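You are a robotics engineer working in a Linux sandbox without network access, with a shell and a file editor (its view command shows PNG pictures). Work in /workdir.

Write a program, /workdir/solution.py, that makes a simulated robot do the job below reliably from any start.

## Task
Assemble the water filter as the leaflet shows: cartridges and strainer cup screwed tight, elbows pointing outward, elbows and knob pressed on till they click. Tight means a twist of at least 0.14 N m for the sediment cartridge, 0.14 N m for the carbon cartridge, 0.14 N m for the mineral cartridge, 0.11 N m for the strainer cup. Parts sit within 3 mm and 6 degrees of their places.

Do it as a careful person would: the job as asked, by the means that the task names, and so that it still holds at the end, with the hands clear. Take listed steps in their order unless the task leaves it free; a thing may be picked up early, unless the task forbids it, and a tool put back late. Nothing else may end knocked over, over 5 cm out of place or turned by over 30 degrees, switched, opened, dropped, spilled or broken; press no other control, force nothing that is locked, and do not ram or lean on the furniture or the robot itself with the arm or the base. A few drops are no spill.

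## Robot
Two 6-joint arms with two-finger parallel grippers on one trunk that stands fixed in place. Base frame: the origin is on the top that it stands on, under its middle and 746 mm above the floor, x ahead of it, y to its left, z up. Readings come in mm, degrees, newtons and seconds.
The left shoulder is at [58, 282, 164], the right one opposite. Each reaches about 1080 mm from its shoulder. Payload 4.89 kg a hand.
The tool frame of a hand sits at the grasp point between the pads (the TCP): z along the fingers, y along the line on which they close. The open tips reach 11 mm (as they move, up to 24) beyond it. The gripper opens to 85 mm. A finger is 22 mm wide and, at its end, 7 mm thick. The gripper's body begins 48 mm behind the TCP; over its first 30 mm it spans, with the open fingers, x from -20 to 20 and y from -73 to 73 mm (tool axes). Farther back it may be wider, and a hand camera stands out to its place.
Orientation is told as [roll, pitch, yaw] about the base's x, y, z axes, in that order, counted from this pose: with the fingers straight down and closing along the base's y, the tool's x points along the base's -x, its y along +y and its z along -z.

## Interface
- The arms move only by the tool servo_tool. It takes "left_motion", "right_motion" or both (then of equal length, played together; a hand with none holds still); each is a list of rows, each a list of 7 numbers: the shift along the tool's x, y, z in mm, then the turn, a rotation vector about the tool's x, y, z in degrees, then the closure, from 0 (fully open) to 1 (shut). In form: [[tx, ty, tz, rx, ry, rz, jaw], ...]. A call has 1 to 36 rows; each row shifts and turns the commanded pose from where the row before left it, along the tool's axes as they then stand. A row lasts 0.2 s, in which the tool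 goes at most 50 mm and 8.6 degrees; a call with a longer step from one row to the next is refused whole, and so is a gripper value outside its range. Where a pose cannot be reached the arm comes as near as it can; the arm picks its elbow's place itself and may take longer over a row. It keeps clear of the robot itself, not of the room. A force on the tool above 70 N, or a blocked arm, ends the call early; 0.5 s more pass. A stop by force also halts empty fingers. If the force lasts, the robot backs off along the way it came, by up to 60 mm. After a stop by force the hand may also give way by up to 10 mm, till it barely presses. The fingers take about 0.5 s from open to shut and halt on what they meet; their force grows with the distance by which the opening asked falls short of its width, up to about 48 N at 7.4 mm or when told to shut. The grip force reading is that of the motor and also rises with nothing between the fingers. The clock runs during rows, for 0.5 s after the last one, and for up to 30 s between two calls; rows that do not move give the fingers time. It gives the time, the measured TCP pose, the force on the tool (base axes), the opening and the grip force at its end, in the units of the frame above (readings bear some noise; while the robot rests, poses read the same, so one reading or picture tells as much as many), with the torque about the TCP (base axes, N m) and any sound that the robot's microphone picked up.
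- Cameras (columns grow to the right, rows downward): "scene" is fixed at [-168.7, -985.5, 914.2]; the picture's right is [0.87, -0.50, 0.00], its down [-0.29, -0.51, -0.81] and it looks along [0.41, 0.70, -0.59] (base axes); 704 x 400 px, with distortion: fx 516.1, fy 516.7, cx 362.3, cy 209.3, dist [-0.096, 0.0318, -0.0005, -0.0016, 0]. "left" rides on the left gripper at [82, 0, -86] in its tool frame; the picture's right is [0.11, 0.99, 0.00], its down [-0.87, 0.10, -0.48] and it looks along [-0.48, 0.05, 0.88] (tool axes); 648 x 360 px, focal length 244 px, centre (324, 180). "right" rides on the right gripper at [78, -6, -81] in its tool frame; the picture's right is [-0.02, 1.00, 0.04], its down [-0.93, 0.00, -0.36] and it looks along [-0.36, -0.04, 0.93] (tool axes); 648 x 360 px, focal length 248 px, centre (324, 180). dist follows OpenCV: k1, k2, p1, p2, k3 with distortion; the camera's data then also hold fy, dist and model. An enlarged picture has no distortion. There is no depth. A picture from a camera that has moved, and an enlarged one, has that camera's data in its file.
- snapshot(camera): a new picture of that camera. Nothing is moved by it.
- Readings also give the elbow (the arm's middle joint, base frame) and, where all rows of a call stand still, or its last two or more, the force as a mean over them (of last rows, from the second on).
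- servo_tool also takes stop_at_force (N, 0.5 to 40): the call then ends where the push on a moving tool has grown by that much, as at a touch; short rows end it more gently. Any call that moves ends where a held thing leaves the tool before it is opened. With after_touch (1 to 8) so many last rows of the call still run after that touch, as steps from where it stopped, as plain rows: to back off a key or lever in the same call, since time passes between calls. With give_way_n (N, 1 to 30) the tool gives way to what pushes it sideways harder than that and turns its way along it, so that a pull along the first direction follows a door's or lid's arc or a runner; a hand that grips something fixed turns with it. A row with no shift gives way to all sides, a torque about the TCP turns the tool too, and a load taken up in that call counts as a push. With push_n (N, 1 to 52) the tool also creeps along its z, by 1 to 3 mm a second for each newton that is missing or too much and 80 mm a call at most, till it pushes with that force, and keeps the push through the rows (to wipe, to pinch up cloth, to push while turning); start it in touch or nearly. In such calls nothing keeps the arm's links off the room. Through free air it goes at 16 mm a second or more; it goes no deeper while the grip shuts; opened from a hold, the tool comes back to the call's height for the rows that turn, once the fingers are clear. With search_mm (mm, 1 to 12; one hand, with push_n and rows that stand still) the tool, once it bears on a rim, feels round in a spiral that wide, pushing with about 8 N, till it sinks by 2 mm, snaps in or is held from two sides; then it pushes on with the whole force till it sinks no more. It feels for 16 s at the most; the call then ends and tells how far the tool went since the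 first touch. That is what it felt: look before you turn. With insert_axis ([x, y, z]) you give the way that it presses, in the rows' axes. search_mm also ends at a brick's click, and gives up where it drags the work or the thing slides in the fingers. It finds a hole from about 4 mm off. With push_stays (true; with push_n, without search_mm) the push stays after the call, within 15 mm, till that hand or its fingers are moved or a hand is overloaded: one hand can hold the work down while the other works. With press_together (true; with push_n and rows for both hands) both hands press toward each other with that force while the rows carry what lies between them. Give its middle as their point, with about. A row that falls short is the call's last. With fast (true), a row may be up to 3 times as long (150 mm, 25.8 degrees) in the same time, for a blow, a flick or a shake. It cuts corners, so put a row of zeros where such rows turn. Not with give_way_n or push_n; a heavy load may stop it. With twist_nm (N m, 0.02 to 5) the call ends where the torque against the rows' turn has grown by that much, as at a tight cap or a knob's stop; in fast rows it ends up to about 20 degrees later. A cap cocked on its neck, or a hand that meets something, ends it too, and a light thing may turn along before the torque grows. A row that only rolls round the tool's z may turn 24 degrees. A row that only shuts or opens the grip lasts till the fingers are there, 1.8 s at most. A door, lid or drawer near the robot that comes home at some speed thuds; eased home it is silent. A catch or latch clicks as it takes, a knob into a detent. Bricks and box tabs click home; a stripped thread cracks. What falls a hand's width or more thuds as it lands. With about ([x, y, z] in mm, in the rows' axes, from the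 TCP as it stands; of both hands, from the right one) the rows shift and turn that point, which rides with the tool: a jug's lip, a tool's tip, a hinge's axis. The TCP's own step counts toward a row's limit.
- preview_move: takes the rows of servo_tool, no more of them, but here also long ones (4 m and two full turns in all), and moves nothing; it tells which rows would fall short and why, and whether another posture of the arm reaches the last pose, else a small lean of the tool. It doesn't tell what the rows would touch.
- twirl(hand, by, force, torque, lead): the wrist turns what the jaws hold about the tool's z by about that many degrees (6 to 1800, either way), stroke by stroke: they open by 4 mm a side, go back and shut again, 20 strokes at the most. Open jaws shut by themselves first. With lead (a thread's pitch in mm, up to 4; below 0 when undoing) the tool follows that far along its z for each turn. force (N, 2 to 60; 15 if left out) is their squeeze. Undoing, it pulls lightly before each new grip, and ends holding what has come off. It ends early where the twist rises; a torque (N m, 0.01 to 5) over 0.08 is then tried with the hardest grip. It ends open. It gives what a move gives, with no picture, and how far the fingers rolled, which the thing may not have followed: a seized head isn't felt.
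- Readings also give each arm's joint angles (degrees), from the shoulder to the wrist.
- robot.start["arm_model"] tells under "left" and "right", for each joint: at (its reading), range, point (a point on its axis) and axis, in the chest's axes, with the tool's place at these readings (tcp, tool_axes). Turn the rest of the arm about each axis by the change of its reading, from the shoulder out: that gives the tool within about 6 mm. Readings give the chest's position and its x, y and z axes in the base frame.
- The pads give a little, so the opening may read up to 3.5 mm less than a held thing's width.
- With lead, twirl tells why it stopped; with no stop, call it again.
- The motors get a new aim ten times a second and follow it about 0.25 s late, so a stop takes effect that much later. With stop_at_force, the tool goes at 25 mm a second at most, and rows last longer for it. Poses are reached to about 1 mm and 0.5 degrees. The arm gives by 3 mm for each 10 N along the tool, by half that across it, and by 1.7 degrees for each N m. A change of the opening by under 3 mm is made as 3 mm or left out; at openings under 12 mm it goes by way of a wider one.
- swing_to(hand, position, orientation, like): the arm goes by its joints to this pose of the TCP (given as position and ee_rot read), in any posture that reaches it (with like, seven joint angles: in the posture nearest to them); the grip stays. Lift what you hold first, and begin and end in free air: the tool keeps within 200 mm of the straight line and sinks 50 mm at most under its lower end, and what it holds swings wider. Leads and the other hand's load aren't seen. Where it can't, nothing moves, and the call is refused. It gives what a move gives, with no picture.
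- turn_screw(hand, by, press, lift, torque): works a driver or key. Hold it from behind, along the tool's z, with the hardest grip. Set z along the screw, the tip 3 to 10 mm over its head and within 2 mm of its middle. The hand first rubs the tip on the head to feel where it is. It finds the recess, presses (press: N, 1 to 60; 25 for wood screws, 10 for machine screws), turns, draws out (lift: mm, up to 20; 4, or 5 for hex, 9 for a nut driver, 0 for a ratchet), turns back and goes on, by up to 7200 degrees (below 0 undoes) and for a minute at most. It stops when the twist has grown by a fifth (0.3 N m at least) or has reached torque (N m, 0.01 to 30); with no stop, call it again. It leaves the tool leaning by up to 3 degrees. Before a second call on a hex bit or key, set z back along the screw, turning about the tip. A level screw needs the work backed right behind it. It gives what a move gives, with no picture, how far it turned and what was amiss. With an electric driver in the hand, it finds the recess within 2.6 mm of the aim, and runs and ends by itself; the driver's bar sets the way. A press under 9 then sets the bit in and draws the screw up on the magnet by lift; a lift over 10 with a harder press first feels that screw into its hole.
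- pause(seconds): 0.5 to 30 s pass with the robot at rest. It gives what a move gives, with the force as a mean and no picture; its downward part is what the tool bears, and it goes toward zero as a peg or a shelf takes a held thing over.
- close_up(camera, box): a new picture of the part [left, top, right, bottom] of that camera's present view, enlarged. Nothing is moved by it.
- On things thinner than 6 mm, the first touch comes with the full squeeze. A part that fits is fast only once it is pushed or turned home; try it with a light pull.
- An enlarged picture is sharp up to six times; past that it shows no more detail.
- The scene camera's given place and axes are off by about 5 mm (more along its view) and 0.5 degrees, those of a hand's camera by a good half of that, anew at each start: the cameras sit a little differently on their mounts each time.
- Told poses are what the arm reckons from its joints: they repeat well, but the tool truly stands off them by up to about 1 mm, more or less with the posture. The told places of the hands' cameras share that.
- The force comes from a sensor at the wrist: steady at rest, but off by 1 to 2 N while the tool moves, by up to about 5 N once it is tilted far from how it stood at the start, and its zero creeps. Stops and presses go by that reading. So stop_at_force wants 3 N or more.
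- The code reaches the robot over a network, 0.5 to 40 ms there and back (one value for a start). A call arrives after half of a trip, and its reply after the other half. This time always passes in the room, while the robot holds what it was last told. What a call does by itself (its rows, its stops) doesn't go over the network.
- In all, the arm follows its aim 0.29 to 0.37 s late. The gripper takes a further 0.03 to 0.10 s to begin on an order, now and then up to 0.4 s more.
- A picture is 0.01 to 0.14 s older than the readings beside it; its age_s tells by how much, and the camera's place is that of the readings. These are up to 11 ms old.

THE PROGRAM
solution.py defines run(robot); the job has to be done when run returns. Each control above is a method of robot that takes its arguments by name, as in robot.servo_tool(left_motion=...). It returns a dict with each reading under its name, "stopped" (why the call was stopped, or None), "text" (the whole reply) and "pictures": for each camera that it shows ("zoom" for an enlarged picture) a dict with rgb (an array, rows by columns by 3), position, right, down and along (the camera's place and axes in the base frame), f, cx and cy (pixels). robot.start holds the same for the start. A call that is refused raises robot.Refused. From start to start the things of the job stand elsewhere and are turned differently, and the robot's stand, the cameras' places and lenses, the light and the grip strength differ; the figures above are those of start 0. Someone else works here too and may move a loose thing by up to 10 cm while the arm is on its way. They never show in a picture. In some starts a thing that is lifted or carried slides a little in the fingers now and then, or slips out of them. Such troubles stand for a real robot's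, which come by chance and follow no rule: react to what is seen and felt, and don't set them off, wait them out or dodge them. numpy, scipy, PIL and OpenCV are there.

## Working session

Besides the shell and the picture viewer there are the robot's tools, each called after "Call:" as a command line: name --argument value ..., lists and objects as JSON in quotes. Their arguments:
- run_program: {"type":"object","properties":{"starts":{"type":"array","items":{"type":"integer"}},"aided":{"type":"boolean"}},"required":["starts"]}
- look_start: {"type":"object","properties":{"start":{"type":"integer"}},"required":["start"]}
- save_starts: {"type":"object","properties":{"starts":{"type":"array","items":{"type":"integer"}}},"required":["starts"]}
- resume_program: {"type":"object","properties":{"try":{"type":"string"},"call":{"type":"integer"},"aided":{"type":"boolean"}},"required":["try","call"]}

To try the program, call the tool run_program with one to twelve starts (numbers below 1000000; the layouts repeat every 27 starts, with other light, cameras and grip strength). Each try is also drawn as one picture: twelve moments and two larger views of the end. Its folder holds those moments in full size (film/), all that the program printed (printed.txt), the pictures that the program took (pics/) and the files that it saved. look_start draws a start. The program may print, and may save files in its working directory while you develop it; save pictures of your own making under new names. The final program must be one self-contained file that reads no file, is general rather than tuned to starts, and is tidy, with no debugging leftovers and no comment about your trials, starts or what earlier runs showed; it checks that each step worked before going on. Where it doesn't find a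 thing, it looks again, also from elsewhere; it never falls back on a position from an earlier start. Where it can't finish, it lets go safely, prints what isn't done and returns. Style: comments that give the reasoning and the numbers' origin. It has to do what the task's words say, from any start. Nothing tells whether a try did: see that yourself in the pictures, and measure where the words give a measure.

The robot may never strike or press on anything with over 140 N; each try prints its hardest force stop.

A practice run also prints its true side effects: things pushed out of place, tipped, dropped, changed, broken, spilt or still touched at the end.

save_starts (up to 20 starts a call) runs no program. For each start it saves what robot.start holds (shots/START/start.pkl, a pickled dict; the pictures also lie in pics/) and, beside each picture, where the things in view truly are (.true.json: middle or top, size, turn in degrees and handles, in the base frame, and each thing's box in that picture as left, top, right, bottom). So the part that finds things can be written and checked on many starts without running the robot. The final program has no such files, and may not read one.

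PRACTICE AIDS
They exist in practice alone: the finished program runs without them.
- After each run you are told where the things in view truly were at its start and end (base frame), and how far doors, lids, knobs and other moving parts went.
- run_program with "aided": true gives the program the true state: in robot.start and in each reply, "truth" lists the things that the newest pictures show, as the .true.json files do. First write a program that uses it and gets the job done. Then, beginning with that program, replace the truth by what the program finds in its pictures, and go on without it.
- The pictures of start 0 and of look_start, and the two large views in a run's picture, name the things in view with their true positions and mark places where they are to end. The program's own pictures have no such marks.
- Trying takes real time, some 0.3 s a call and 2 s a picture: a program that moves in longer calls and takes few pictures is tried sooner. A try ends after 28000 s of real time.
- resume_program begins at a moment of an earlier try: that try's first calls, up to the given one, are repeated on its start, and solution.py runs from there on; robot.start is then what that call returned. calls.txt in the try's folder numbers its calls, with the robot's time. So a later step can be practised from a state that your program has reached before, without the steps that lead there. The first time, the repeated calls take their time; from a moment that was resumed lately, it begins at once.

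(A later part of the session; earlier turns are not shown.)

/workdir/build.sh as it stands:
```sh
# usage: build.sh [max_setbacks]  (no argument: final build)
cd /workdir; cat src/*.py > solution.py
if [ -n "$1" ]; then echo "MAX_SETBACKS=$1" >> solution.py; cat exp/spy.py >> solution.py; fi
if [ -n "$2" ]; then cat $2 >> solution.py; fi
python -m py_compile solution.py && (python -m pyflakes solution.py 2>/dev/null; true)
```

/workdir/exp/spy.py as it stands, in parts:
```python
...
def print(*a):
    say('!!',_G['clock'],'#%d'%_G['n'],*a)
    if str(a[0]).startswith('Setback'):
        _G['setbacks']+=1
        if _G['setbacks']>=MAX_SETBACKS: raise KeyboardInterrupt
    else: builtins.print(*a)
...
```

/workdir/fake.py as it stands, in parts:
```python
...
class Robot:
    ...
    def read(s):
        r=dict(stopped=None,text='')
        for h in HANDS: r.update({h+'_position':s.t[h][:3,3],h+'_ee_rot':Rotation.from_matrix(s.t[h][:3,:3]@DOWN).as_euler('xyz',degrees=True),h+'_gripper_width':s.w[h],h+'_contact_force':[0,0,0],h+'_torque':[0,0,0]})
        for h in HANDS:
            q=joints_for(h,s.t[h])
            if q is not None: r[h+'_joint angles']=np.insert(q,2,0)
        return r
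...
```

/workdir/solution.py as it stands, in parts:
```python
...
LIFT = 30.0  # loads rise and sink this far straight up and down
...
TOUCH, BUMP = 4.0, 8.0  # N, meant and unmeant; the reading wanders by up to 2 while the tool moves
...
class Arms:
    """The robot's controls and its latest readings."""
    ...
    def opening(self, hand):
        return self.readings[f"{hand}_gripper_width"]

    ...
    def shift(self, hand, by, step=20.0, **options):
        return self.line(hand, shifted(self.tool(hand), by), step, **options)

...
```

Call:
run_program --starts '[408,410,411,412,413,415,417,418]'

```text
start 408: the program ran to its end; ended at 2383 s after 1415 calls; force stops 0; side effects: none; picture: runs/037_start408/film.png
truly, at the start (base frame, mm): filter manifold middle [290.0, 2.0, 20.0], turned 81.0 degrees; mesh strainer middle [276.0, -278.0, 20.0], turned 119.0 degrees; sediment cartridge middle [174.0, 224.0, 28.0], turned 76.0 degrees; carbon cartridge middle [274.0, 297.0, 28.0], turned 103.0 degrees; mineral cartridge middle [390.0, 217.0, 28.0], turned 179.0 degrees; strainer cup middle [223.0, -161.0, 21.0], turned -17.0 degrees; red elbow middle [280.0, -225.0, 14.0], turned -125.0 degrees; blue elbow middle [357.0, -281.0, 6.0], turned 16.0 degrees; water filter leaflet middle [539.0, 48.0, 128.0], turned -97.0 degrees; fittings board middle [217.0, -222.0, 4.0], turned -97.0 degrees
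truly, at the end (base frame, mm): filter manifold middle [289.0, 3.0, 20.0], turned 81.0 degrees; mesh strainer middle [324.0, -39.0, 45.0], turned 139.0 degrees; sediment cartridge middle [249.0, -72.0, 87.0], turned -28.0 degrees; carbon cartridge middle [261.0, 7.0, 87.0], turned -52.0 degrees; mineral cartridge middle [273.0, 86.0, 87.0], turned 159.0 degrees; strainer cup middle [325.0, -39.0, 50.0], turned -104.0 degrees; blue elbow middle [346.0, 102.0, 51.0], turned 81.0 degrees; flow knob middle [336.0, 32.0, 45.0], turned 158.0 degrees
Setback: stopped in row 6 (right hand): the held thing left the tool; the commanded pose is now the measured one.
Setback: stopped in row 7 (left hand): the force on the tool changed by as much as was asked; the commanded pose now lies on the row's line, as far along as the tool got.
Setback: the carbon cartridge slipped out.
Setback: stopped in row 32 (left hand): the held thing left the tool; the commanded pose is now the measured one.
Setback: stopped in row 7 (left hand): the held thing left the tool; the commanded pose is now the measured one.
Setback: the red elbow is not where it was thought to be.
The filter is assembled.

start 410: the program ran to its end; ended at 1589 s after 926 calls; force stops 0; side effects: none; picture: runs/037_start410/film.png
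truly, at the start (base frame, mm): filter manifold middle [327.0, 51.0, 16.0], turned -7.0 degrees; mesh strainer middle [226.0, -71.0, 16.0], turned -118.0 degrees; sediment cartridge middle [359.0, 311.0, 24.0], turned 170.0 degrees; carbon cartridge middle [444.0, 381.0, 24.0], turned 167.0 degrees; mineral cartridge middle [244.0, 322.0, 24.0], turned 59.0 degrees; strainer cup middle [460.0, -149.0, 12.0], turned 91.0 degrees; red elbow middle [419.0, -115.0, 6.0], turned 60.0 degrees; blue elbow middle [309.0, -79.0, 10.0], turned -66.0 degrees; flow knob middle [210.0, -168.0, 13.0], turned -59.0 degrees; water filter leaflet middle [601.0, 92.0, 124.0], turned -95.0 degrees; cartridge board middle [327.0, 353.0, 0.0], turned -93.0 degrees; fittings board middle [306.0, -133.0, 0.0], turned -96.0 degrees
truly, at the end (base frame, mm): filter manifold middle [326.0, 52.0, 16.0], turned -7.0 degrees; mesh strainer middle [286.0, 16.0, 40.0], turned -114.0 degrees; sediment cartridge middle [252.0, 89.0, 82.0], turned -167.0 degrees; carbon cartridge middle [329.0, 79.0, 82.0], turned -139.0 degrees; mineral cartridge middle [407.0, 69.0, 82.0], turned -119.0 degrees; strainer cup middle [286.0, 16.0, 45.0], turned -46.0 degrees; red elbow middle [217.0, 24.0, 46.0], turned -7.0 degrees; blue elbow middle [425.0, -1.0, 46.0], turned -5.0 degrees; flow knob middle [356.0, 7.0, 41.0], turned -57.0 degrees
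Setback: stopped in row 5 (left hand): the held thing left the tool; the commanded pose is now the measured one.
Setback: stopped in row 8 (left hand): the held thing left the tool; the commanded pose is now the measured one.
The filter is assembled.

start 411: the program ran to its end; ended at 1678 s after 1034 calls; force stops 0; side effects: none; picture: runs/037_start411/film.png
truly, at the start (base frame, mm): filter manifold middle [310.0, -25.0, 18.0], turned -12.0 degrees; mesh strainer middle [466.0, -255.0, 18.0], turned 47.0 degrees; sediment cartridge middle [291.0, 234.0, 59.0], turned 32.0 degrees; carbon cartridge middle [370.0, 206.0, 27.0], turned 31.0 degrees; strainer cup middle [321.0, -192.0, 19.0], turned -63.0 degrees; red elbow middle [513.0, -224.0, 3.0], turned 157.0 degrees; blue elbow middle [508.0, -275.0, 3.0], turned 124.0 degrees; flow knob middle [246.0, -251.0, 5.0], turned 7.0 degrees; water filter leaflet middle [595.0, 136.0, 124.0], turned -81.0 degrees; fittings board middle [377.0, -247.0, 1.0], turned -93.0 degrees; cartridge board middle [291.0, 234.0, 1.0], turned -80.0 degrees
truly, at the end (base frame, mm): filter manifold middle [310.0, -25.0, 18.0], turned -12.0 degrees; mesh strainer middle [263.0, -60.0, 45.0], turned 86.0 degrees; sediment cartridge middle [234.0, 22.0, 89.0], turned 31.0 degrees; carbon cartridge middle [317.0, 4.0, 89.0], turned 56.0 degrees; mineral cartridge middle [399.0, -14.0, 89.0], turned -159.0 degrees; strainer cup middle [264.0, -60.0, 50.0], turned -11.0 degrees; blue elbow middle [412.0, -92.0, 51.0], turned -12.0 degrees; flow knob middle [338.0, -76.0, 45.0], turned 25.0 degrees
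Setback: stopped in row 7 (left hand): the held thing left the tool; the commanded pose is now the measured one.
Setback: stopped in row 7 (right hand): the held thing left the tool; the commanded pose is now the measured one.
Setback: stopped in row 8 (right hand): the held thing left the tool; the commanded pose is now the measured one.
Setback: stopped in row 8 (right hand): the held thing left the tool; the commanded pose is now the measured one.
The filter is assembled.

start 412: the program ran to its end; ended at 1385 s after 836 calls; force stops 0; side effects: none; picture: runs/037_start412/film.png
truly, at the start (base frame, mm): filter manifold middle [288.0, 72.0, 18.0], turned 75.0 degrees; mesh strainer middle [383.0, -122.0, 18.0], turned 168.0 degrees; sediment cartridge middle [395.0, 320.0, 59.0], turned 76.0 degrees; carbon cartridge middle [309.0, 317.0, 59.0], turned -7.0 degrees; mineral cartridge middle [262.0, 275.0, 27.0], turned 79.0 degrees; strainer cup middle [322.0, -172.0, 19.0], turned 72.0 degrees; red elbow middle [368.0, -229.0, 12.0], turned 78.0 degrees; blue elbow middle [395.0, -180.0, 12.0], turned 173.0 degrees; flow knob middle [263.0, -234.0, 15.0], turned 57.0 degrees; water filter leaflet middle [590.0, 53.0, 125.0], turned -95.0 degrees; cartridge board middle [309.0, 317.0, 1.0], turned -88.0 degrees; fittings board middle [329.0, -177.0, 1.0], turned -93.0 degrees
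truly, at the end (base frame, mm): filter manifold middle [287.0, 73.0, 18.0], turned 75.0 degrees; mesh strainer middle [320.0, 25.0, 45.0], turned -177.0 degrees; sediment cartridge middle [237.0, -1.0, 89.0], turned -36.0 degrees; carbon cartridge middle [259.0, 80.0, 89.0], turned -110.0 degrees; mineral cartridge middle [280.0, 161.0, 89.0], turned -42.0 degrees; strainer cup middle [320.0, 25.0, 50.0], turned -107.0 degrees; red elbow middle [301.0, -47.0, 51.0], turned 75.0 degrees; blue elbow middle [359.0, 170.0, 51.0], turned 75.0 degrees; flow knob middle [340.0, 98.0, 45.0], turned 81.0 degrees
Setback: the fingers missed the red elbow.
The filter is assembled.

start 413: the program ran to its end; ended at 1698 s after 954 calls; force stops 0; side effects: none; picture: runs/037_start413/film.png
truly, at the start (base frame, mm): filter manifold middle [275.0, 138.0, 16.0], turned 180.0 degrees; mesh strainer middle [432.0, -131.0, 7.0], turned -142.0 degrees; sediment cartridge middle [324.0, 385.0, 24.0], turned -125.0 degrees; carbon cartridge middle [437.0, 288.0, 15.0], turned -157.0 degrees; mineral cartridge middle [224.0, 314.0, 23.0], turned 24.0 degrees; strainer cup middle [344.0, -25.0, 8.0], turned 1.0 degrees; red elbow middle [396.0, -202.0, 3.0], turned -67.0 degrees; blue elbow middle [324.0, -91.0, 10.0], turned -162.0 degrees; flow knob middle [251.0, -185.0, 13.0], turned 113.0 degrees; water filter leaflet middle [580.0, 94.0, 124.0], turned -94.0 degrees; fittings board middle [276.0, -146.0, 0.0], turned -93.0 degrees; cartridge board middle [328.0, 352.0, 0.0], turned -85.0 degrees
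truly, at the end (base frame, mm): filter manifold middle [277.0, 142.0, 16.0], turned -180.0 degrees; mesh strainer middle [312.0, 183.0, 41.0], turned -112.0 degrees; sediment cartridge middle [355.0, 114.0, 82.0], turned 127.0 degrees; carbon cartridge middle [277.0, 114.0, 82.0], turned 90.0 degrees; mineral cartridge middle [198.0, 114.0, 82.0], turned 69.0 degrees; strainer cup middle [312.0, 183.0, 46.0], turned -120.0 degrees; blue elbow middle [171.0, 183.0, 47.0], turned 180.0 degrees; flow knob middle [241.0, 183.0, 41.0], turned 169.0 degrees
Setback: the sediment cartridge is not held as it should be.
Setback: stopped in row 17 (left hand): the held thing left the tool; the commanded pose is now the measured one.
The filter is assembled.

start 415: the program ran to its end; ended at 1615 s after 891 calls; force stops 0; side effects: none; picture: runs/037_start415/film.png
truly, at the start (base frame, mm): filter manifold middle [282.0, 137.0, 20.0], turned 177.0 degrees; mesh strainer middle [339.0, -82.0, 20.0], turned -44.0 degrees; sediment cartridge middle [252.0, 353.0, 57.0], turned 61.0 degrees; carbon cartridge middle [368.0, 272.0, 20.0], turned -58.0 degrees; mineral cartridge middle [171.0, 312.0, 28.0], turned 41.0 degrees; strainer cup middle [431.0, -83.0, 17.0], turned 51.0 degrees; red elbow middle [265.0, -76.0, 15.0], turned 77.0 degrees; blue elbow middle [426.0, -149.0, 12.0], turned 2.0 degrees; flow knob middle [300.0, -143.0, 18.0], turned -126.0 degrees; water filter leaflet middle [555.0, 154.0, 130.0], turned -86.0 degrees; cartridge board middle [252.0, 353.0, 5.0], turned -75.0 degrees
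truly, at the end (base frame, mm): filter manifold middle [280.0, 137.0, 20.0], turned 177.0 degrees; mesh strainer middle [316.0, 174.0, 44.0], turned -30.0 degrees; sediment cartridge middle [353.0, 107.0, 83.0], turned -141.0 degrees; carbon cartridge middle [279.0, 111.0, 83.0], turned 34.0 degrees; mineral cartridge middle [205.0, 115.0, 83.0], turned 159.0 degrees; strainer cup middle [315.0, 174.0, 48.0], turned -42.0 degrees; blue elbow middle [183.0, 181.0, 49.0], turned 178.0 degrees; flow knob middle [249.0, 178.0, 44.0], turned -98.0 degrees
Setback: stopped in row 5 (left hand): the held thing left the tool; the commanded pose is now the measured one.
The filter is assembled.

start 417: the program ran to its end; ended at 1642 s after 1004 calls; force stops 0; side effects: none; picture: runs/037_start417/film.png
truly, at the start (base frame, mm): filter manifold middle [251.0, -28.0, 21.0], turned -14.0 degrees; mesh strainer middle [411.0, -231.0, 12.0], turned -83.0 degrees; sediment cartridge middle [310.0, 181.0, 26.0], turned -24.0 degrees; carbon cartridge middle [401.0, 193.0, 28.0], turned 148.0 degrees; mineral cartridge middle [202.0, 257.0, 58.0], turned -55.0 degrees; strainer cup middle [308.0, -254.0, 21.0], turned 157.0 degrees; red elbow middle [377.0, -159.0, 6.0], turned -19.0 degrees; blue elbow middle [391.0, -285.0, 10.0], turned 56.0 degrees; flow knob middle [175.0, -277.0, 18.0], turned 136.0 degrees; water filter leaflet middle [571.0, -97.0, 129.0], turned -93.0 degrees; fittings board middle [274.0, -254.0, 5.0], turned -88.0 degrees; cartridge board middle [303.0, 238.0, 5.0], turned -94.0 degrees
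truly, at the end (base frame, mm): filter manifold middle [260.0, -28.0, 21.0], turned -16.0 degrees; mesh strainer middle [215.0, -57.0, 45.0], turned -49.0 degrees; sediment cartridge middle [193.0, 19.0, 85.0], turned -178.0 degrees; carbon cartridge middle [267.0, -2.0, 85.0], turned 8.0 degrees; mineral cartridge middle [341.0, -23.0, 85.0], turned 165.0 degrees; strainer cup middle [215.0, -57.0, 50.0], turned 7.0 degrees; red elbow middle [149.0, -38.0, 51.0], turned -17.0 degrees; blue elbow middle [348.0, -95.0, 51.0], turned -16.0 degrees; flow knob middle [282.0, -76.0, 45.0], turned 168.0 degrees
Setback: stopped in row 7 (left hand): the held thing left the tool; the commanded pose is now the measured one.
Setback: stopped in row 4 (right hand): the held thing left the tool; the commanded pose is now the measured one.
Setback: stopped in row 10 (right hand): the held thing left the tool; the commanded pose is now the measured one.
The filter is assembled.

start 418: the program ran to its end; ended at 5812 s after 5039 calls; force stops 0; side effects: wf carbon on the floor; picture: runs/037_start418/film.png
truly, at the start (base frame, mm): filter manifold middle [289.0, -14.0, 15.0], turned -101.0 degrees; mesh strainer middle [354.0, -266.0, 15.0], turned -139.0 degrees; sediment cartridge middle [457.0, 246.0, 14.0], turned 4.0 degrees; carbon cartridge middle [361.0, 163.0, 23.0], turned 59.0 degrees; mineral cartridge middle [135.0, 164.0, 14.0], turned -60.0 degrees; strainer cup middle [279.0, -210.0, 15.0], turned 9.0 degrees; red elbow middle [204.0, -156.0, 1.0], turned -110.0 degrees; blue elbow middle [379.0, -293.0, 9.0], turned -162.0 degrees; flow knob middle [239.0, -283.0, 12.0], turned -159.0 degrees; water filter leaflet middle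 [583.0, 52.0, 123.0], turned -90.0 degrees; fittings board middle [287.0, -277.0, -1.0], turned -90.0 degrees; cartridge board middle [281.0, 196.0, -1.0], turned -96.0 degrees
truly, at the end (base frame, mm): filter manifold middle [290.0, -13.0, 15.0], turned -101.0 degrees; mesh strainer middle [354.0, -266.0, 15.0], turned -139.0 degrees; sediment cartridge middle [331.0, 58.0, 80.0], turned 103.0 degrees; carbon cartridge middle [451.0, 802.0, -726.0], turned -110.0 degrees; mineral cartridge middle [135.0, 164.0, 14.0], turned -60.0 degrees; strainer cup middle [279.0, -210.0, 15.0], turned 9.0 degrees; red elbow middle [204.0, -156.0, 1.0], turned -110.0 degrees; blue elbow middle [379.0, -293.0, 9.0], turned -162.0 degrees; flow knob middle [239.0, -283.0, 12.0], turned -159.0 degrees
Setback: stopped in row 7 (left hand): the held thing left the tool; the commanded pose is now the measured one.
Setback: the carbon cartridge is not to be seen.
Setback: the carbon cartridge is not to be seen.
Setback: the carbon cartridge is not to be seen.
Setback: the carbon cartridge is not to be seen.
Setback: the carbon cartridge is not to be seen.
Setback: the carbon cartridge is not to be seen.
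Setback: the carbon cartridge is not to be seen.
Setback: the carbon cartridge is not to be seen.
Setback: the carbon cartridge is not to be seen.
Setback: the carbon cartridge is not to be seen.
Setback: the carbon cartridge is not to be seen.
Setback: the carbon cartridge is not to be seen.
Setback: the carbon cartridge is not to be seen.
Setback: the carbon cartridge is not to be seen.
Setback: the carbon cartridge is not to be seen.
Setback: the carbon cartridge is not to be seen.
Setback: the carbon cartridge is not to be seen.
Setback: the carbon cartridge is not to be seen.
Setback: the carbon cartridge is not to be seen.
Not done: carbon cartridge, mineral cartridge, mesh strainer, strainer cup, red elbow, blue elbow, flow knob.
```

```bash
cd /workdir; ls runs/037_start418 runs/037_start418/film; ls runs/037_start418/pics | wc -l; grep -n "left the tool" runs/037_start418/calls.txt | head; sed -n 1,5p runs/037_start418/calls.txt; df -h . | tail -1
```

```text
runs/037_start418:
calls.txt
film
film.png
pics
printed.txt
solution.py

runs/037_start418/film:
00_0s.png
01_82s.png
02_286s.png
03_561s.png
04_992s.png
05_1371s.png
06_2098s.png
07_2882s.png
08_3547s.png
09_4145s.png
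10_5097s.png
11_5812s.png
6040
1 1.3 s servo_tool
2 3.1 s servo_tool
3 5.0 s servo_tool
4 6.7 s servo_tool
5 6.7 s preview_move
/dev/vda        252G   12G   70G  15% /
```

View /workdir/runs/037_start418/film.png

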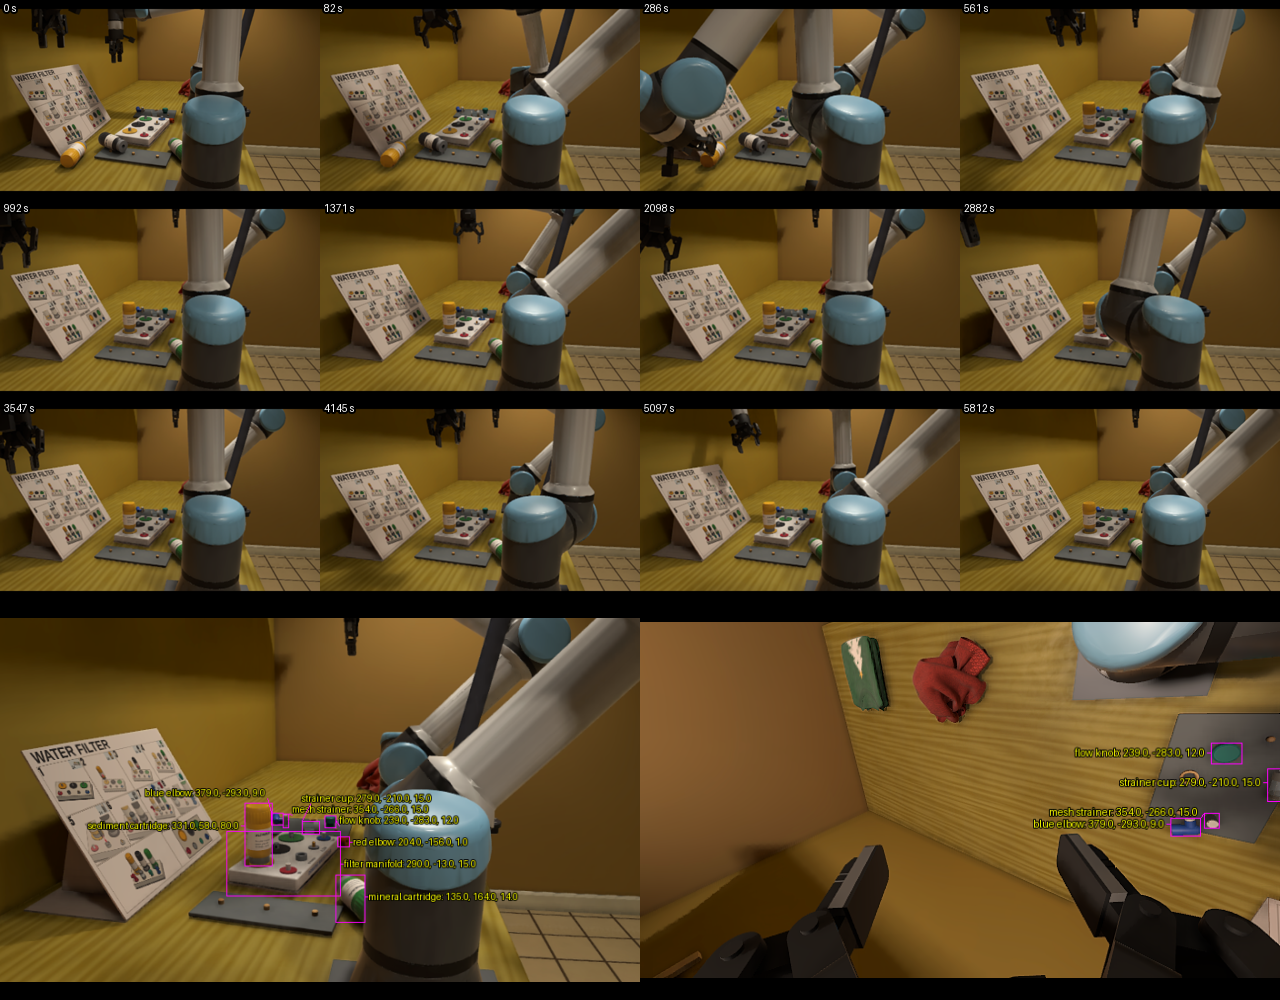

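```bash
cd /workdir && awk '$2>400 && $2<520' runs/037_start418/calls.txt | awk '{printf "%s %s %s | ", $1,$2,substr($4,1,5)} END{print ""}'; cat src/60_arms.py src/65_pilot.py
```

```text
252 400.4 servo | 253 402.4 servo | 254 403.6 servo | 255 404.9 servo | 256 406.1 servo | 257 411.5 servo | 258 412.8 servo | 259 415.0 servo | 260 415.1 close | 261 415.1 close | 262 415.3 close | 263 415.4 close | 264 417.9 servo | 265 417.9 previ | 266 422.0 servo | 267 427.3 servo | 268 427.3 close | 269 427.3 close | 270 428.8 servo | 271 432.6 servo | 272 434.5 servo | 273 436.8 servo | 274 436.9 previ | 275 438.8 servo | 276 440.2 servo | 277 442.5 servo | 278 444.3 servo | 279 444.4 previ | 280 447.7 servo | 281 447.7 close | 282 447.7 close | 283 450.4 previ | 284 454.3 servo | 285 454.3 close | 286 454.3 close | 287 454.3 close | 288 454.3 close | 289 454.3 close | 290 454.4 close | 291 454.5 previ | 292 457.4 servo | 293 457.4 close | 294 457.4 close | 295 457.4 close | 296 457.4 close | 297 457.4 close | 298 457.5 close | 299 457.6 previ | 300 460.1 servo | 301 460.1 close | 302 460.1 close | 303 460.1 close | 304 460.1 close | 305 460.1 close | 306 460.2 close | 307 460.3 previ | 308 464.4 servo | 309 464.5 previ | 310 468.4 servo | 311 468.4 close | 312 468.4 close | 313 468.4 close | 314 468.4 close | 315 468.5 previ | 316 471.4 servo | 317 471.4 close | 318 471.4 close | 319 471.4 close | 320 471.4 close | 321 471.5 close | 322 471.5 close | 323 471.6 previ | 324 474.1 servo | 325 474.1 close | 326 474.1 close | 327 474.1 close | 328 474.1 close | 329 474.2 close | 330 474.2 close | 331 504.2 previ | 332 508.1 servo | 333 508.1 close | 334 508.2 previ | 335 512.0 servo | 336 512.0 close | 337 512.1 previ | 338 515.0 servo | 339 515.0 close | 


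# ---------------------------------------------------------------------------
# Driving the arms
# ---------------------------------------------------------------------------

ROWS_PER_CALL = 36
SHARPEST_ZOOM = 6
STIFFNESS = 3.3  # N for each mm that the arm gives along the tool
TOUCH, BUMP = 4.0, 8.0  # N, meant and unmeant; the reading wanders by up to 2 while the tool moves


class Setback(Exception):
    """A step did not work out; the caller gets clear, looks again and retries."""


class NoWay(Setback):
    """A hand can't get to a pose. Nothing has moved."""


class Arms:
    """The robot's controls and its latest readings."""

    def __init__(self, robot):
        self.robot = robot
        self.readings = dict(robot.start)
        self.clicks = 0  # heard so far
        self.asked_opening = {hand: min(self.opening(hand), FULL_OPENING) for hand in HANDS}

    def call(self, control, **arguments):
        try:
            reply = getattr(self.robot, control)(**arguments)
        except self.robot.Refused as refusal:
            raise Setback(f"{control} was refused: {refusal}") from refusal
        self.readings.update(reply)
        self.clicks += bool(re.search("heard:.*(snap|click)", reply["text"]))
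        return reply

    @staticmethod
    def expect_free(reply):
        if reply["stopped"]:
            raise Setback(reply["stopped"])

    def tool(self, hand):
        turn = Rotation.from_euler("xyz", self.readings[f"{hand}_ee_rot"], degrees=True)
        return pose(turn.as_matrix() @ DOWN, self.readings[f"{hand}_position"])

    def joints(self, hand):
        """Reckoned from the pose where that works, since the angles read to 0.1 degree only."""
        joints = joints_for(hand, self.tool(hand))
        return np.delete(self.readings[f"{hand}_joint angles"], 2) if joints is None else joints

    def opening(self, hand):
        return self.readings[f"{hand}_gripper_width"]

    def force(self, hand):
        return np.array(self.readings[f"{hand}_contact_force"])

    def torque(self, hand):
        return np.array(self.readings[f"{hand}_torque"])

    def rows(self, hand, poses):
        jaw = float(np.clip(1 - self.asked_opening[hand] / FULL_OPENING, 0, 1))
        steps = [inverse(a) @ b for a, b in zip(poses, poses[1:])]
        return [np.r_[step[:3, 3], turn_vector(step[:3, :3]), jaw].tolist() for step in steps]

    def follow(self, hand, poses, still=2, **options):
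        """Goes through the poses, the first being the present one. Rows are steps from the pose
        last commanded, so a few still rows let the arm settle till its reading equals that."""
        rows = self.rows(hand, list(poses) + [poses[-1]] * still)
        reply = {"stopped": None}
        for first in range(0, len(rows), ROWS_PER_CALL):
            motion = {f"{hand}_motion": rows[first:first + ROWS_PER_CALL]}
            reply = self.call("servo_tool", **motion, **options)
            if reply["stopped"]:
                break
        return reply

    def line(self, hand, goal, step=20.0, turn=6.0, **options):
        """Straight to a pose, by at most `step` mm and `turn` degrees a row."""
        return self.follow(hand, straight(self.tool(hand), goal, step, turn), **options)

    def shift(self, hand, by, step=20.0, **options):
        return self.line(hand, shifted(self.tool(hand), by), step, **options)

    def jaws(self, hand, opening):
        self.asked_opening[hand] = min(opening, FULL_OPENING)
        return self.follow(hand, [self.tool(hand)])

    def reaches(self, hand, poses):
        """Whether the robot itself holds these poses, taken in turn from here, to be in reach."""
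        picks = np.unique(np.linspace(0, len(poses) - 1, ROWS_PER_CALL).round().astype(int))
        rows = self.rows(hand, [self.tool(hand)] + [poses[i] for i in picks])
        return "fall short" not in self.call("preview_move", **{f"{hand}_motion": rows})["text"]


def poses_along(hand, way, step=42.0, turn=8.0):
    """Tool poses a row apart along joint waypoints. The first and last row of each leg are
    halved, so that the arm neither jerks its load nor cuts the corner."""
    poses = [tool_pose(hand, way[0])]
    for start, goal in zip(way, way[1:]):
        shares = np.linspace(0, 1, 61)
        fine = [tool_pose(hand, start + share * (goal - start)) for share in shares]
        steps = [inverse(a) @ b for a, b in zip(fine, fine[1:])]
        used = np.cumsum([0] + [max(np.linalg.norm(s[:3, 3]) / step,
                                    np.linalg.norm(turn_vector(s[:3, :3])) / turn) for s in steps])
        if used[-1] > 1e-3:
            marks = spaced(0, used[-1], 1)
            marks = np.unique(np.r_[marks[1:], marks[1] / 2, used[-1] - marks[1] / 2])
            poses += [tool_pose(hand, start + share * (goal - start))
                      for share in np.interp(marks, used, shares)]
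    return poses


class Pilot(Arms):
    """Takes the hands from place to place, round what is on the table."""

    def __init__(self, robot, table):
        super().__init__(robot)
        self.table = table
        pictures = robot.start["pictures"]
        self.cameras = {hand: Camera(pictures[hand], self.tool(hand)) for hand in HANDS}
        self.lenses = {hand: self.cameras[hand].mount[:3, 3].copy() for hand in HANDS}

    def room(self, hand, without=None, margin=0.0):
        things = self.table.obstacles(without, margin)
        return Room(hand, things, self.lenses, self.joints(OTHER[hand]))

    def draw_in(self):
        """The hands start out by the wall. They rise above the leaflet and come straight back."""
        for hand in HANDS:
            tool = self.tool(hand)
            tool[2, 3] = max(tool[2, 3], 330)
            self.line(hand, tool)
            tool[:2, 3] = 400, SIDE[hand] * 270
            self.line(hand, tool, step=40)

    def travel(self, hand, goal, held=None):
        """Brings the tool to a pose; among the things, it comes down by feel. A held part is told
        in the tool's frame."""
        joints, room = joints_for(hand, goal), self.room(hand, held and held.shape)
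        ways = [] if joints is None else room.routes(self.joints(hand), joints, self.opening(hand),
                                                     held and held.balls())
        way = next((way for way in itertools.islice(ways, 8)
                    if self.reaches(hand, poses_along(hand, way))), None)
        if way is None:
            raise NoWay(f"the {hand} hand finds no way")
        if held or goal[2, 3] < CRUISE - 20:
            flight, descent = poses_along(hand, way[:-1]), poses_along(hand, way[-2:], step=12)
            self.expect_free(self.follow(hand, flight, still=0))
            self.expect_free(self.follow(hand, descent, stop_at_force=BUMP))
        else:
            self.expect_free(self.follow(hand, poses_along(hand, way), still=3))

    def park(self, hand, swivel=0):
        if np.abs(self.joints(hand) - resting_joints(swivel)).max() > 2:
            self.travel(hand, tool_pose(hand, resting_joints(swivel)))

    def make_way_for(self, hand, swivel=0):
        """Parks the other arm; if this one is in its way, this one first."""
        try:
            self.park(OTHER[hand], swivel)
        except NoWay:
            self.park(hand)
            self.park(OTHER[hand], swivel)

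    def aim(self, hand, eye, target, yaw):
        """Brings the camera to about this place, with the target in the part of its picture that
        the fingers leave free. Tells whether there was a way."""
        mount, sight = self.cameras[hand].mount, unit(np.subtract(target, eye))
        for nearer, more in itertools.product((0, 30, 60), (0, 15, -15, 30, -30, 60, -60)):
            turn = rot(Z, yaw + more) @ DOWN
            turn = turn_onto(turn @ mount[:3, :3] @ [0, -0.21, 1], sight) @ turn
            goal = pose(turn, eye + nearer * sight - turn @ mount[:3, 3])
            if self.room(hand).gap_at(goal, self.opening(hand)) > 5:
                with contextlib.suppress(NoWay):
                    self.travel(hand, goal)
                    return True
        return False

    def photograph(self, hand, points, grain):
        """A view of these points at `grain` mm a pixel, made of as many close-ups as that takes."""
        camera, tool, other = self.cameras[hand], self.tool(hand), OTHER[hand]
        local = carry(inverse(tool @ camera.mount), points)
        pixels = local[:, :2] / np.maximum(local[:, 2:], 1) * camera.focal + camera.size / 2
        low, high = np.clip([pixels.min(axis=0), pixels.max(axis=0)], 0, camera.size)
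        tile = camera.size / np.clip(local[:, 2].mean() / camera.focal / grain, 1, SHARPEST_ZOOM)
        pitch = tile - 2  # tiles overlap by two pixels
        counts = np.maximum(np.ceil((high - low - 2) / pitch), 1)
        corners = (low + high - 2 - counts * pitch) / 2 + pitch * lattice(*map(np.arange, counts))
        boxes = [np.r_[corner, corner + tile] for corner in corners.clip(0, camera.size - tile)]
        pictures = [self.call("close_up", camera=hand, box=box.tolist())["pictures"]["zoom"]
                    for box in np.round(boxes, 2)]
        links = arm_links(hand, self.joints(hand))[:4] + arm_links(other, self.joints(other))
        fingers = gripper_boxes(self.opening(hand), self.lenses[hand])[:-1]
        blockers = [block(tool, low, high) for low, high, _ in fingers]
        return View(pictures, tool, camera, blockers + [rod(*link) for link in links])
```

```bash
cd /workdir && cat src/*.py > solution.py && cat >> solution.py <<'EOF'

def run(robot):
    a=Arms(robot);a.asked_opening['left']=0
    def show(r):
        t=[x for x in r.get('truth') or [] if 'carbon' in x['name']]
        print(r.get('clock'),[(x['centre'],x.get('yaw'),x.get('tilt')) for x in t])
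    print(a.readings['left_position'],a.readings['left_ee_rot'],a.opening('left'),a.readings['left_grip_force'])
    show(robot.snapshot(camera='scene'))
    r=a.shift('left',LIFT*Z,step=5,stop_at_force=BUMP)
    print(r['stopped'],r['clock'],r['left_position'],r['left_gripper_width'],[l for l in r['text'].split('\n') if 'heard' in l],list(r.get('pictures',{})))
    for i in range(14):
        show(robot.snapshot(camera='scene'));time.sleep(0.4)
EOF
grep -n "^LIFT\|LIFT =" src/*.py | head; grep -n "LIFT" src/*.py | head -20
```

```text
src/50_plan.py:8:LIFT = 30.0  # loads rise and sink this far straight up and down
src/50_plan.py:8:LIFT = 30.0  # loads rise and sink this far straight up and down
src/50_plan.py:46:                    + [(shifted(self.tool(frame), up * Z), self.width) for up in (LIFT, LIFT / 2)])
src/50_plan.py:319:        lifted = [joints_for(move.hand, shifted(grip.tool(frame), LIFT * Z)) for frame in frames]
src/80_handle.py:35:            self.carry_over(self.move.goal, LIFT)
src/80_handle.py:116:        self.pilot.expect_free(self.pilot.shift(self.hand, LIFT * Z, step=5, stop_at_force=BUMP))
src/80_handle.py:122:                self.pilot.shift(self.hand, LIFT * Z, step=8)
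src/80_handle.py:123:                self.carry_over(thing.frame, LIFT)
src/80_handle.py:190:        pilot.shift(hand, LIFT * Z, step=8)
```

Call:
resume_program --try "037_start418" --call 272 --aided true

```text
start 418: the program ran to its end; ended at 442 s after 16 calls; force stops 0; side effects: wf carbon is still touched; picture: runs/038_start418/film.png
truly, at the start (base frame, mm): filter manifold middle [289.0, -14.0, 15.0], turned -101.0 degrees; mesh strainer middle [354.0, -266.0, 15.0], turned -139.0 degrees; sediment cartridge middle [457.0, 246.0, 14.0], turned 4.0 degrees; carbon cartridge middle [361.0, 163.0, 23.0], turned 59.0 degrees; mineral cartridge middle [135.0, 164.0, 14.0], turned -60.0 degrees; strainer cup middle [279.0, -210.0, 15.0], turned 9.0 degrees; red elbow middle [204.0, -156.0, 1.0], turned -110.0 degrees; blue elbow middle [379.0, -293.0, 9.0], turned -162.0 degrees; flow knob middle [239.0, -283.0, 12.0], turned -159.0 degrees; water filter leaflet middle [583.0, 52.0, 123.0], turned -90.0 degrees; fittings board middle [287.0, -277.0, -1.0], turned -90.0 degrees; cartridge board middle [281.0, 196.0, -1.0], turned -96.0 degrees
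truly, at the end (base frame, mm): filter manifold middle [290.0, -13.0, 15.0], turned -101.0 degrees; mesh strainer middle [354.0, -266.0, 15.0], turned -139.0 degrees; sediment cartridge middle [331.0, 58.0, 80.0], turned 103.0 degrees; carbon cartridge middle [360.0, 163.0, 52.0], turned 61.0 degrees; mineral cartridge middle [135.0, 164.0, 14.0], turned -60.0 degrees; strainer cup middle [279.0, -210.0, 15.0], turned 9.0 degrees; red elbow middle [204.0, -156.0, 1.0], turned -110.0 degrees; blue elbow middle [379.0, -293.0, 9.0], turned -162.0 degrees; flow knob middle [239.0, -283.0, 12.0], turned -159.0 degrees; cartridge board middle [281.0, 196.0, -1.0], turned -96.0 degrees; water filter leaflet middle [583.0, 52.0, 123.0], turned -90.0 degrees; fittings board middle [287.0, -277.0, -1.0], turned -90.0 degrees
[385.7, 147.2, 32.7] [0.2, 36.7, -31.0] 46.4 58.7
None [([360.0, 162.0, 23.0], 59.0, 90)]
None 436.8 [385.2, 147.4, 62.6] 46.4 [] []
None [([360.0, 163.0, 53.0], 61.0, 90)]
None [([360.0, 163.0, 52.0], 61.0, 90)]
None [([360.0, 163.0, 52.0], 61.0, 90)]
None [([360.0, 163.0, 52.0], 61.0, 90)]
None [([360.0, 163.0, 52.0], 61.0, 90)]
None [([360.0, 163.0, 52.0], 61.0, 90)]
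None [([360.0, 163.0, 52.0], 61.0, 90)]
None [([360.0, 163.0, 52.0], 61.0, 90)]
None [([360.0, 163.0, 52.0], 61.0, 90)]
None [([360.0, 163.0, 52.0], 61.0, 90)]
None [([360.0, 163.0, 52.0], 61.0, 90)]
None [([360.0, 163.0, 52.0], 61.0, 90)]
None [([360.0, 163.0, 52.0], 61.0, 90)]
None [([360.0, 163.0, 52.0], 61.0, 90)]
```

```bash
cd /workdir && python - <<'EOF'
s=open('solution.py').read()
s=s.replace("    show(robot.snapshot(camera='scene'))\n    r=a.shift","    r=a.shift")
open('solution.py','w').write(s)
EOF
```

```text
(no output)
```

Call:
resume_program --try "037_start418" --call 272 --aided true

```text
start 418: the program ran to its end; ended at 442 s after 15 calls; force stops 0; side effects: wf carbon is still touched; picture: runs/039_start418/film.png
truly, at the start (base frame, mm): filter manifold middle [289.0, -14.0, 15.0], turned -101.0 degrees; mesh strainer middle [354.0, -266.0, 15.0], turned -139.0 degrees; sediment cartridge middle [457.0, 246.0, 14.0], turned 4.0 degrees; carbon cartridge middle [361.0, 163.0, 23.0], turned 59.0 degrees; mineral cartridge middle [135.0, 164.0, 14.0], turned -60.0 degrees; strainer cup middle [279.0, -210.0, 15.0], turned 9.0 degrees; red elbow middle [204.0, -156.0, 1.0], turned -110.0 degrees; blue elbow middle [379.0, -293.0, 9.0], turned -162.0 degrees; flow knob middle [239.0, -283.0, 12.0], turned -159.0 degrees; water filter leaflet middle [583.0, 52.0, 123.0], turned -90.0 degrees; fittings board middle [287.0, -277.0, -1.0], turned -90.0 degrees; cartridge board middle [281.0, 196.0, -1.0], turned -96.0 degrees
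truly, at the end (base frame, mm): filter manifold middle [290.0, -13.0, 15.0], turned -101.0 degrees; mesh strainer middle [354.0, -266.0, 15.0], turned -139.0 degrees; sediment cartridge middle [331.0, 58.0, 80.0], turned 103.0 degrees; carbon cartridge middle [361.0, 163.0, 52.0], turned 61.0 degrees; mineral cartridge middle [135.0, 164.0, 14.0], turned -60.0 degrees; strainer cup middle [279.0, -210.0, 15.0], turned 9.0 degrees; red elbow middle [204.0, -156.0, 1.0], turned -110.0 degrees; blue elbow middle [379.0, -293.0, 9.0], turned -162.0 degrees; flow knob middle [239.0, -283.0, 12.0], turned -159.0 degrees; cartridge board middle [281.0, 196.0, -1.0], turned -96.0 degrees; water filter leaflet middle [583.0, 52.0, 123.0], turned -90.0 degrees; fittings board middle [287.0, -277.0, -1.0], turned -90.0 degrees
[385.7, 147.2, 32.7] [0.2, 36.7, -31.0] 46.4 58.7
None 436.8 [386.1, 147.6, 62.6] 46.4 [] []
None [([361.0, 163.0, 52.0], 61.0, 90)]
None [([361.0, 163.0, 52.0], 61.0, 90)]
None [([361.0, 163.0, 52.0], 61.0, 90)]
None [([361.0, 163.0, 52.0], 61.0, 90)]
None [([361.0, 163.0, 52.0], 61.0, 90)]
None [([361.0, 163.0, 52.0], 61.0, 90)]
None [([361.0, 163.0, 52.0], 61.0, 90)]
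None [([361.0, 163.0, 52.0], 61.0, 90)]
None [([361.0, 163.0, 52.0], 61.0, 90)]
None [([361.0, 163.0, 52.0], 61.0, 90)]
None [([361.0, 163.0, 52.0], 61.0, 90)]
None [([361.0, 163.0, 52.0], 61.0, 90)]
None [([361.0, 163.0, 52.0], 61.0, 90)]
None [([361.0, 163.0, 52.0], 61.0, 90)]
```

```bash
cd /workdir && sh build.sh && cmp solution.py old/solution_v9.py && echo restored; cat src/35_room.py
```

```text
restored


# ---------------------------------------------------------------------------
# Keeping clear: what one arm must not meet, and ways round it
# ---------------------------------------------------------------------------

SELF_MARGIN = 22.0  # preview_move reports a shortfall from about this near to the other links
LINK_MARGIN = 10.0  # the rims of the wrist's housings stand out of the capsules by this much
TALLEST = 135.0  # the top of a large cartridge that stands on its board
CRUISE = TALLEST + 55  # for the TCP, so that the fingers pass above that at any slant
CEILING = 765.0  # a shelf hangs on the wall from about 780 mm up


def resting_joints(swivel=0.0):
    """Folded back over its own foot with the hand turned outward, an arm leaves the table free."""
    return np.array([swivel, -45.0, 105.0, 60.0, 128.0, 0.0])


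def mast():
    """The post between the arms, with its bracket and the mast that leans back from it."""
    return [drum(pose(), 64, -20, 60), drum(pose(), 50, 0, 110),
            block(pose(), (-120, -37, 85), (76, 37, 122)),
            rod(np.array([15.0, 0, 110]), np.array([-220.0, 0, 820]), 42)]


def feet():
    """The arms' feet on their plates."""
    places = [pose(place=MIRROR[hand] @ ARM_ROOT * [1, 1, 0]) for hand in HANDS]
    return [solid for place in places for solid in (
        drum(place, 64 + SELF_MARGIN, 0, 250), drum(place, 78 + SELF_MARGIN, 0, 50),
        block(place, (-100, -100, -20), (100, 100, 2)))]


class Room:
    """What stands round one arm: the things on the table, the robot and the other arm."""

    def __init__(self, hand, things, lenses, other_joints):
        self.hand, self.lens, other = hand, lenses[hand], OTHER[hand]
        tool = tool_pose(other, other_joints)
        other_arm = [rod(*link) for link in arm_links(other, other_joints)]
        other_arm += [block(tool, low, high)
                      for low, high, _ in gripper_boxes(FULL_OPENING, lenses[other])]
        other_arm.append(drum(tool, 40, -200, -96))
        fixed = mast() + [solid.placed(pose(), padding=SELF_MARGIN) for solid in other_arm]
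        shelf = block(pose(), (250, -FAR, CEILING), (FAR, FAR, FAR))
        self.obstacles = Obstacles(things + fixed + feet() + [shelf])
        # The shoulder swings round low enough to meet a standing cartridge, but never the table.
        self.by_shoulder = Obstacles([solid for solid in things if solid.half[0] < FAR] + fixed)
        self.grippers, self.gaps = {}, {}

    def gripper(self, opening):
        key = round(opening * 2) / 2
        if key not in self.grippers:
            self.grippers[key] = gripper_points(key, self.lens)
        return self.grippers[key]

    def gap(self, joints, opening, load=None):
        """The least room left round arm, gripper and load (balls in the tool's axes). The robot
        guards its own links, so a little room beyond their margin counts threefold."""
        if joints is None:
            return -FAR
        links, tool = arm_links(self.hand, joints), tool_pose(self.hand, joints)
        own_arm = [rod(a, b, radius + SELF_MARGIN) for a, b, radius in links[:4]]
        gap = min(self.by_shoulder.gap(link_balls(links[:3])),
                  self.obstacles.gap(link_balls(links[3:])) - LINK_MARGIN,
                  3 * Obstacles(own_arm[:2]).gap(link_balls(links[4:])))
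        if gap < -SELF_MARGIN:
            return gap
        gripper, own_arm = self.gripper(opening), Obstacles(own_arm)
        fingers = gripper[:, 3] == 0
        for group in (gripper[fingers], gripper[~fingers], load):
            if group is not None:
                balls = np.c_[carry(tool, group[:, :3]), group[:, 3]]
                gap = min(gap, self.obstacles.gap(balls, max(gap, 0)), 3 * own_arm.gap(balls, 10))
        return gap

    def gap_at(self, tool, opening):
        key = (*tool[:3, :3].round(2).flat, *tool[:3, 3].round(1), round(opening * 2))
        if key not in self.gaps:
            self.gaps[key] = self.gap(joints_for(self.hand, tool), opening)
        return self.gaps[key]

    def leg_is_clear(self, start, goal, opening, load):
        """Whether turning the joints evenly from start to goal keeps 12 mm of room, which covers
        the corners that the arm cuts. Near an end that has less, that end's room has to do."""
        ends = [tool_pose(self.hand, joints) for joints in (start, goal)]
        length = (np.linalg.norm(ends[1][:3, 3] - ends[0][:3, 3])
                  + 2.5 * np.abs(goal - start).max())  # a degree moves the camera about 2.5 mm
        first, last = (min(self.gap(joints, opening, load), 12) - 1 for joints in (start, goal))
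        shares = spaced(0, 1, 18 / max(length, 1))[1:-1]
        return all(self.gap(start + share * (goal - start), opening, load)
                   >= min(12, first + 0.05 * share * length, last + 0.05 * (1 - share) * length)
                   for share in np.r_[shares[::4], np.delete(shares, np.s_[::4])])

    def raised(self, joints, height, opening, load):
        """The joints once the tool has risen straight to this height, or as far as is free."""
        tool, least = tool_pose(self.hand, joints), min(self.gap(joints, opening, load), 12) - 1
        for rise in spaced(0, max(height - tool[2, 3], 0), 25)[1:]:
            above = joints_for(self.hand, shifted(tool, rise * Z))
            if self.gap(above, opening, load) < least:
                break
            joints = above
        return joints

    def detours(self, start, goal, opening, load):
        """Grows a tree of random legs from each end, none lower than the ends, till they join."""
        def nearest(tree, joints):
            return min(tree, key=lambda branch: np.linalg.norm(branch[-1] - joints))

        lowest = min(tool_pose(self.hand, joints)[2, 3] for joints in (start, goal))
        dice, trees = np.random.default_rng(0), ([[start]], [[goal]])
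        for spread, side in zip(np.linspace(10, 45, 400), itertools.cycle((0, 1))):
            aim = start + dice.uniform(0, 1, 6) * (goal - start) + dice.normal(0, spread, 6)
            branch = nearest(trees[side], aim)
            tool = tool_pose(self.hand, spaced(branch[-1], aim, 45)[1])
            tip = joints_for(self.hand, tool)
            if (tool[2, 3] > lowest - 20 and self.gap(tip, opening, load) > 12
                    and self.leg_is_clear(branch[-1], tip, opening, load)):
                trees[side].append([*branch, tip])
                rest = nearest(trees[1 - side], tip)
                if self.leg_is_clear(tip, rest[-1], opening, load):
                    yield [*branch, tip, *reversed(rest)][::-1 if side else 1]

    def routes(self, start, goal, opening, load=None):
        """Ways from start to goal, as joint waypoints. Since a part may have been moved unseen, an
        empty hand passes above them all. A load goes as low as it can, so as not to fall far."""
        ends = np.array([tool_pose(self.hand, joints)[:3, 3] for joints in (start, goal)])
        if math.dist(*ends) < 60 and self.leg_is_clear(start, goal, opening, load):
            yield [start, goal]
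        lowest, tops = max(ends[:, 2].min(), CRUISE if load is None else 0), [(start, goal)]
        for height in lowest + np.arange(0, 201, 40):
            a, b = (self.raised(joints, height, opening, load) for joints in tops[-1])
            if not all(self.leg_is_clear(*leg, opening, load) for leg in ((start, a), (b, goal))):
                break
            tops.append((a, b))
            if self.leg_is_clear(a, b, opening, load):
                yield [start, a, b, goal]
        for way in self.detours(*tops[:3][-1], opening, load):
            yield [start, *way, goal]
```

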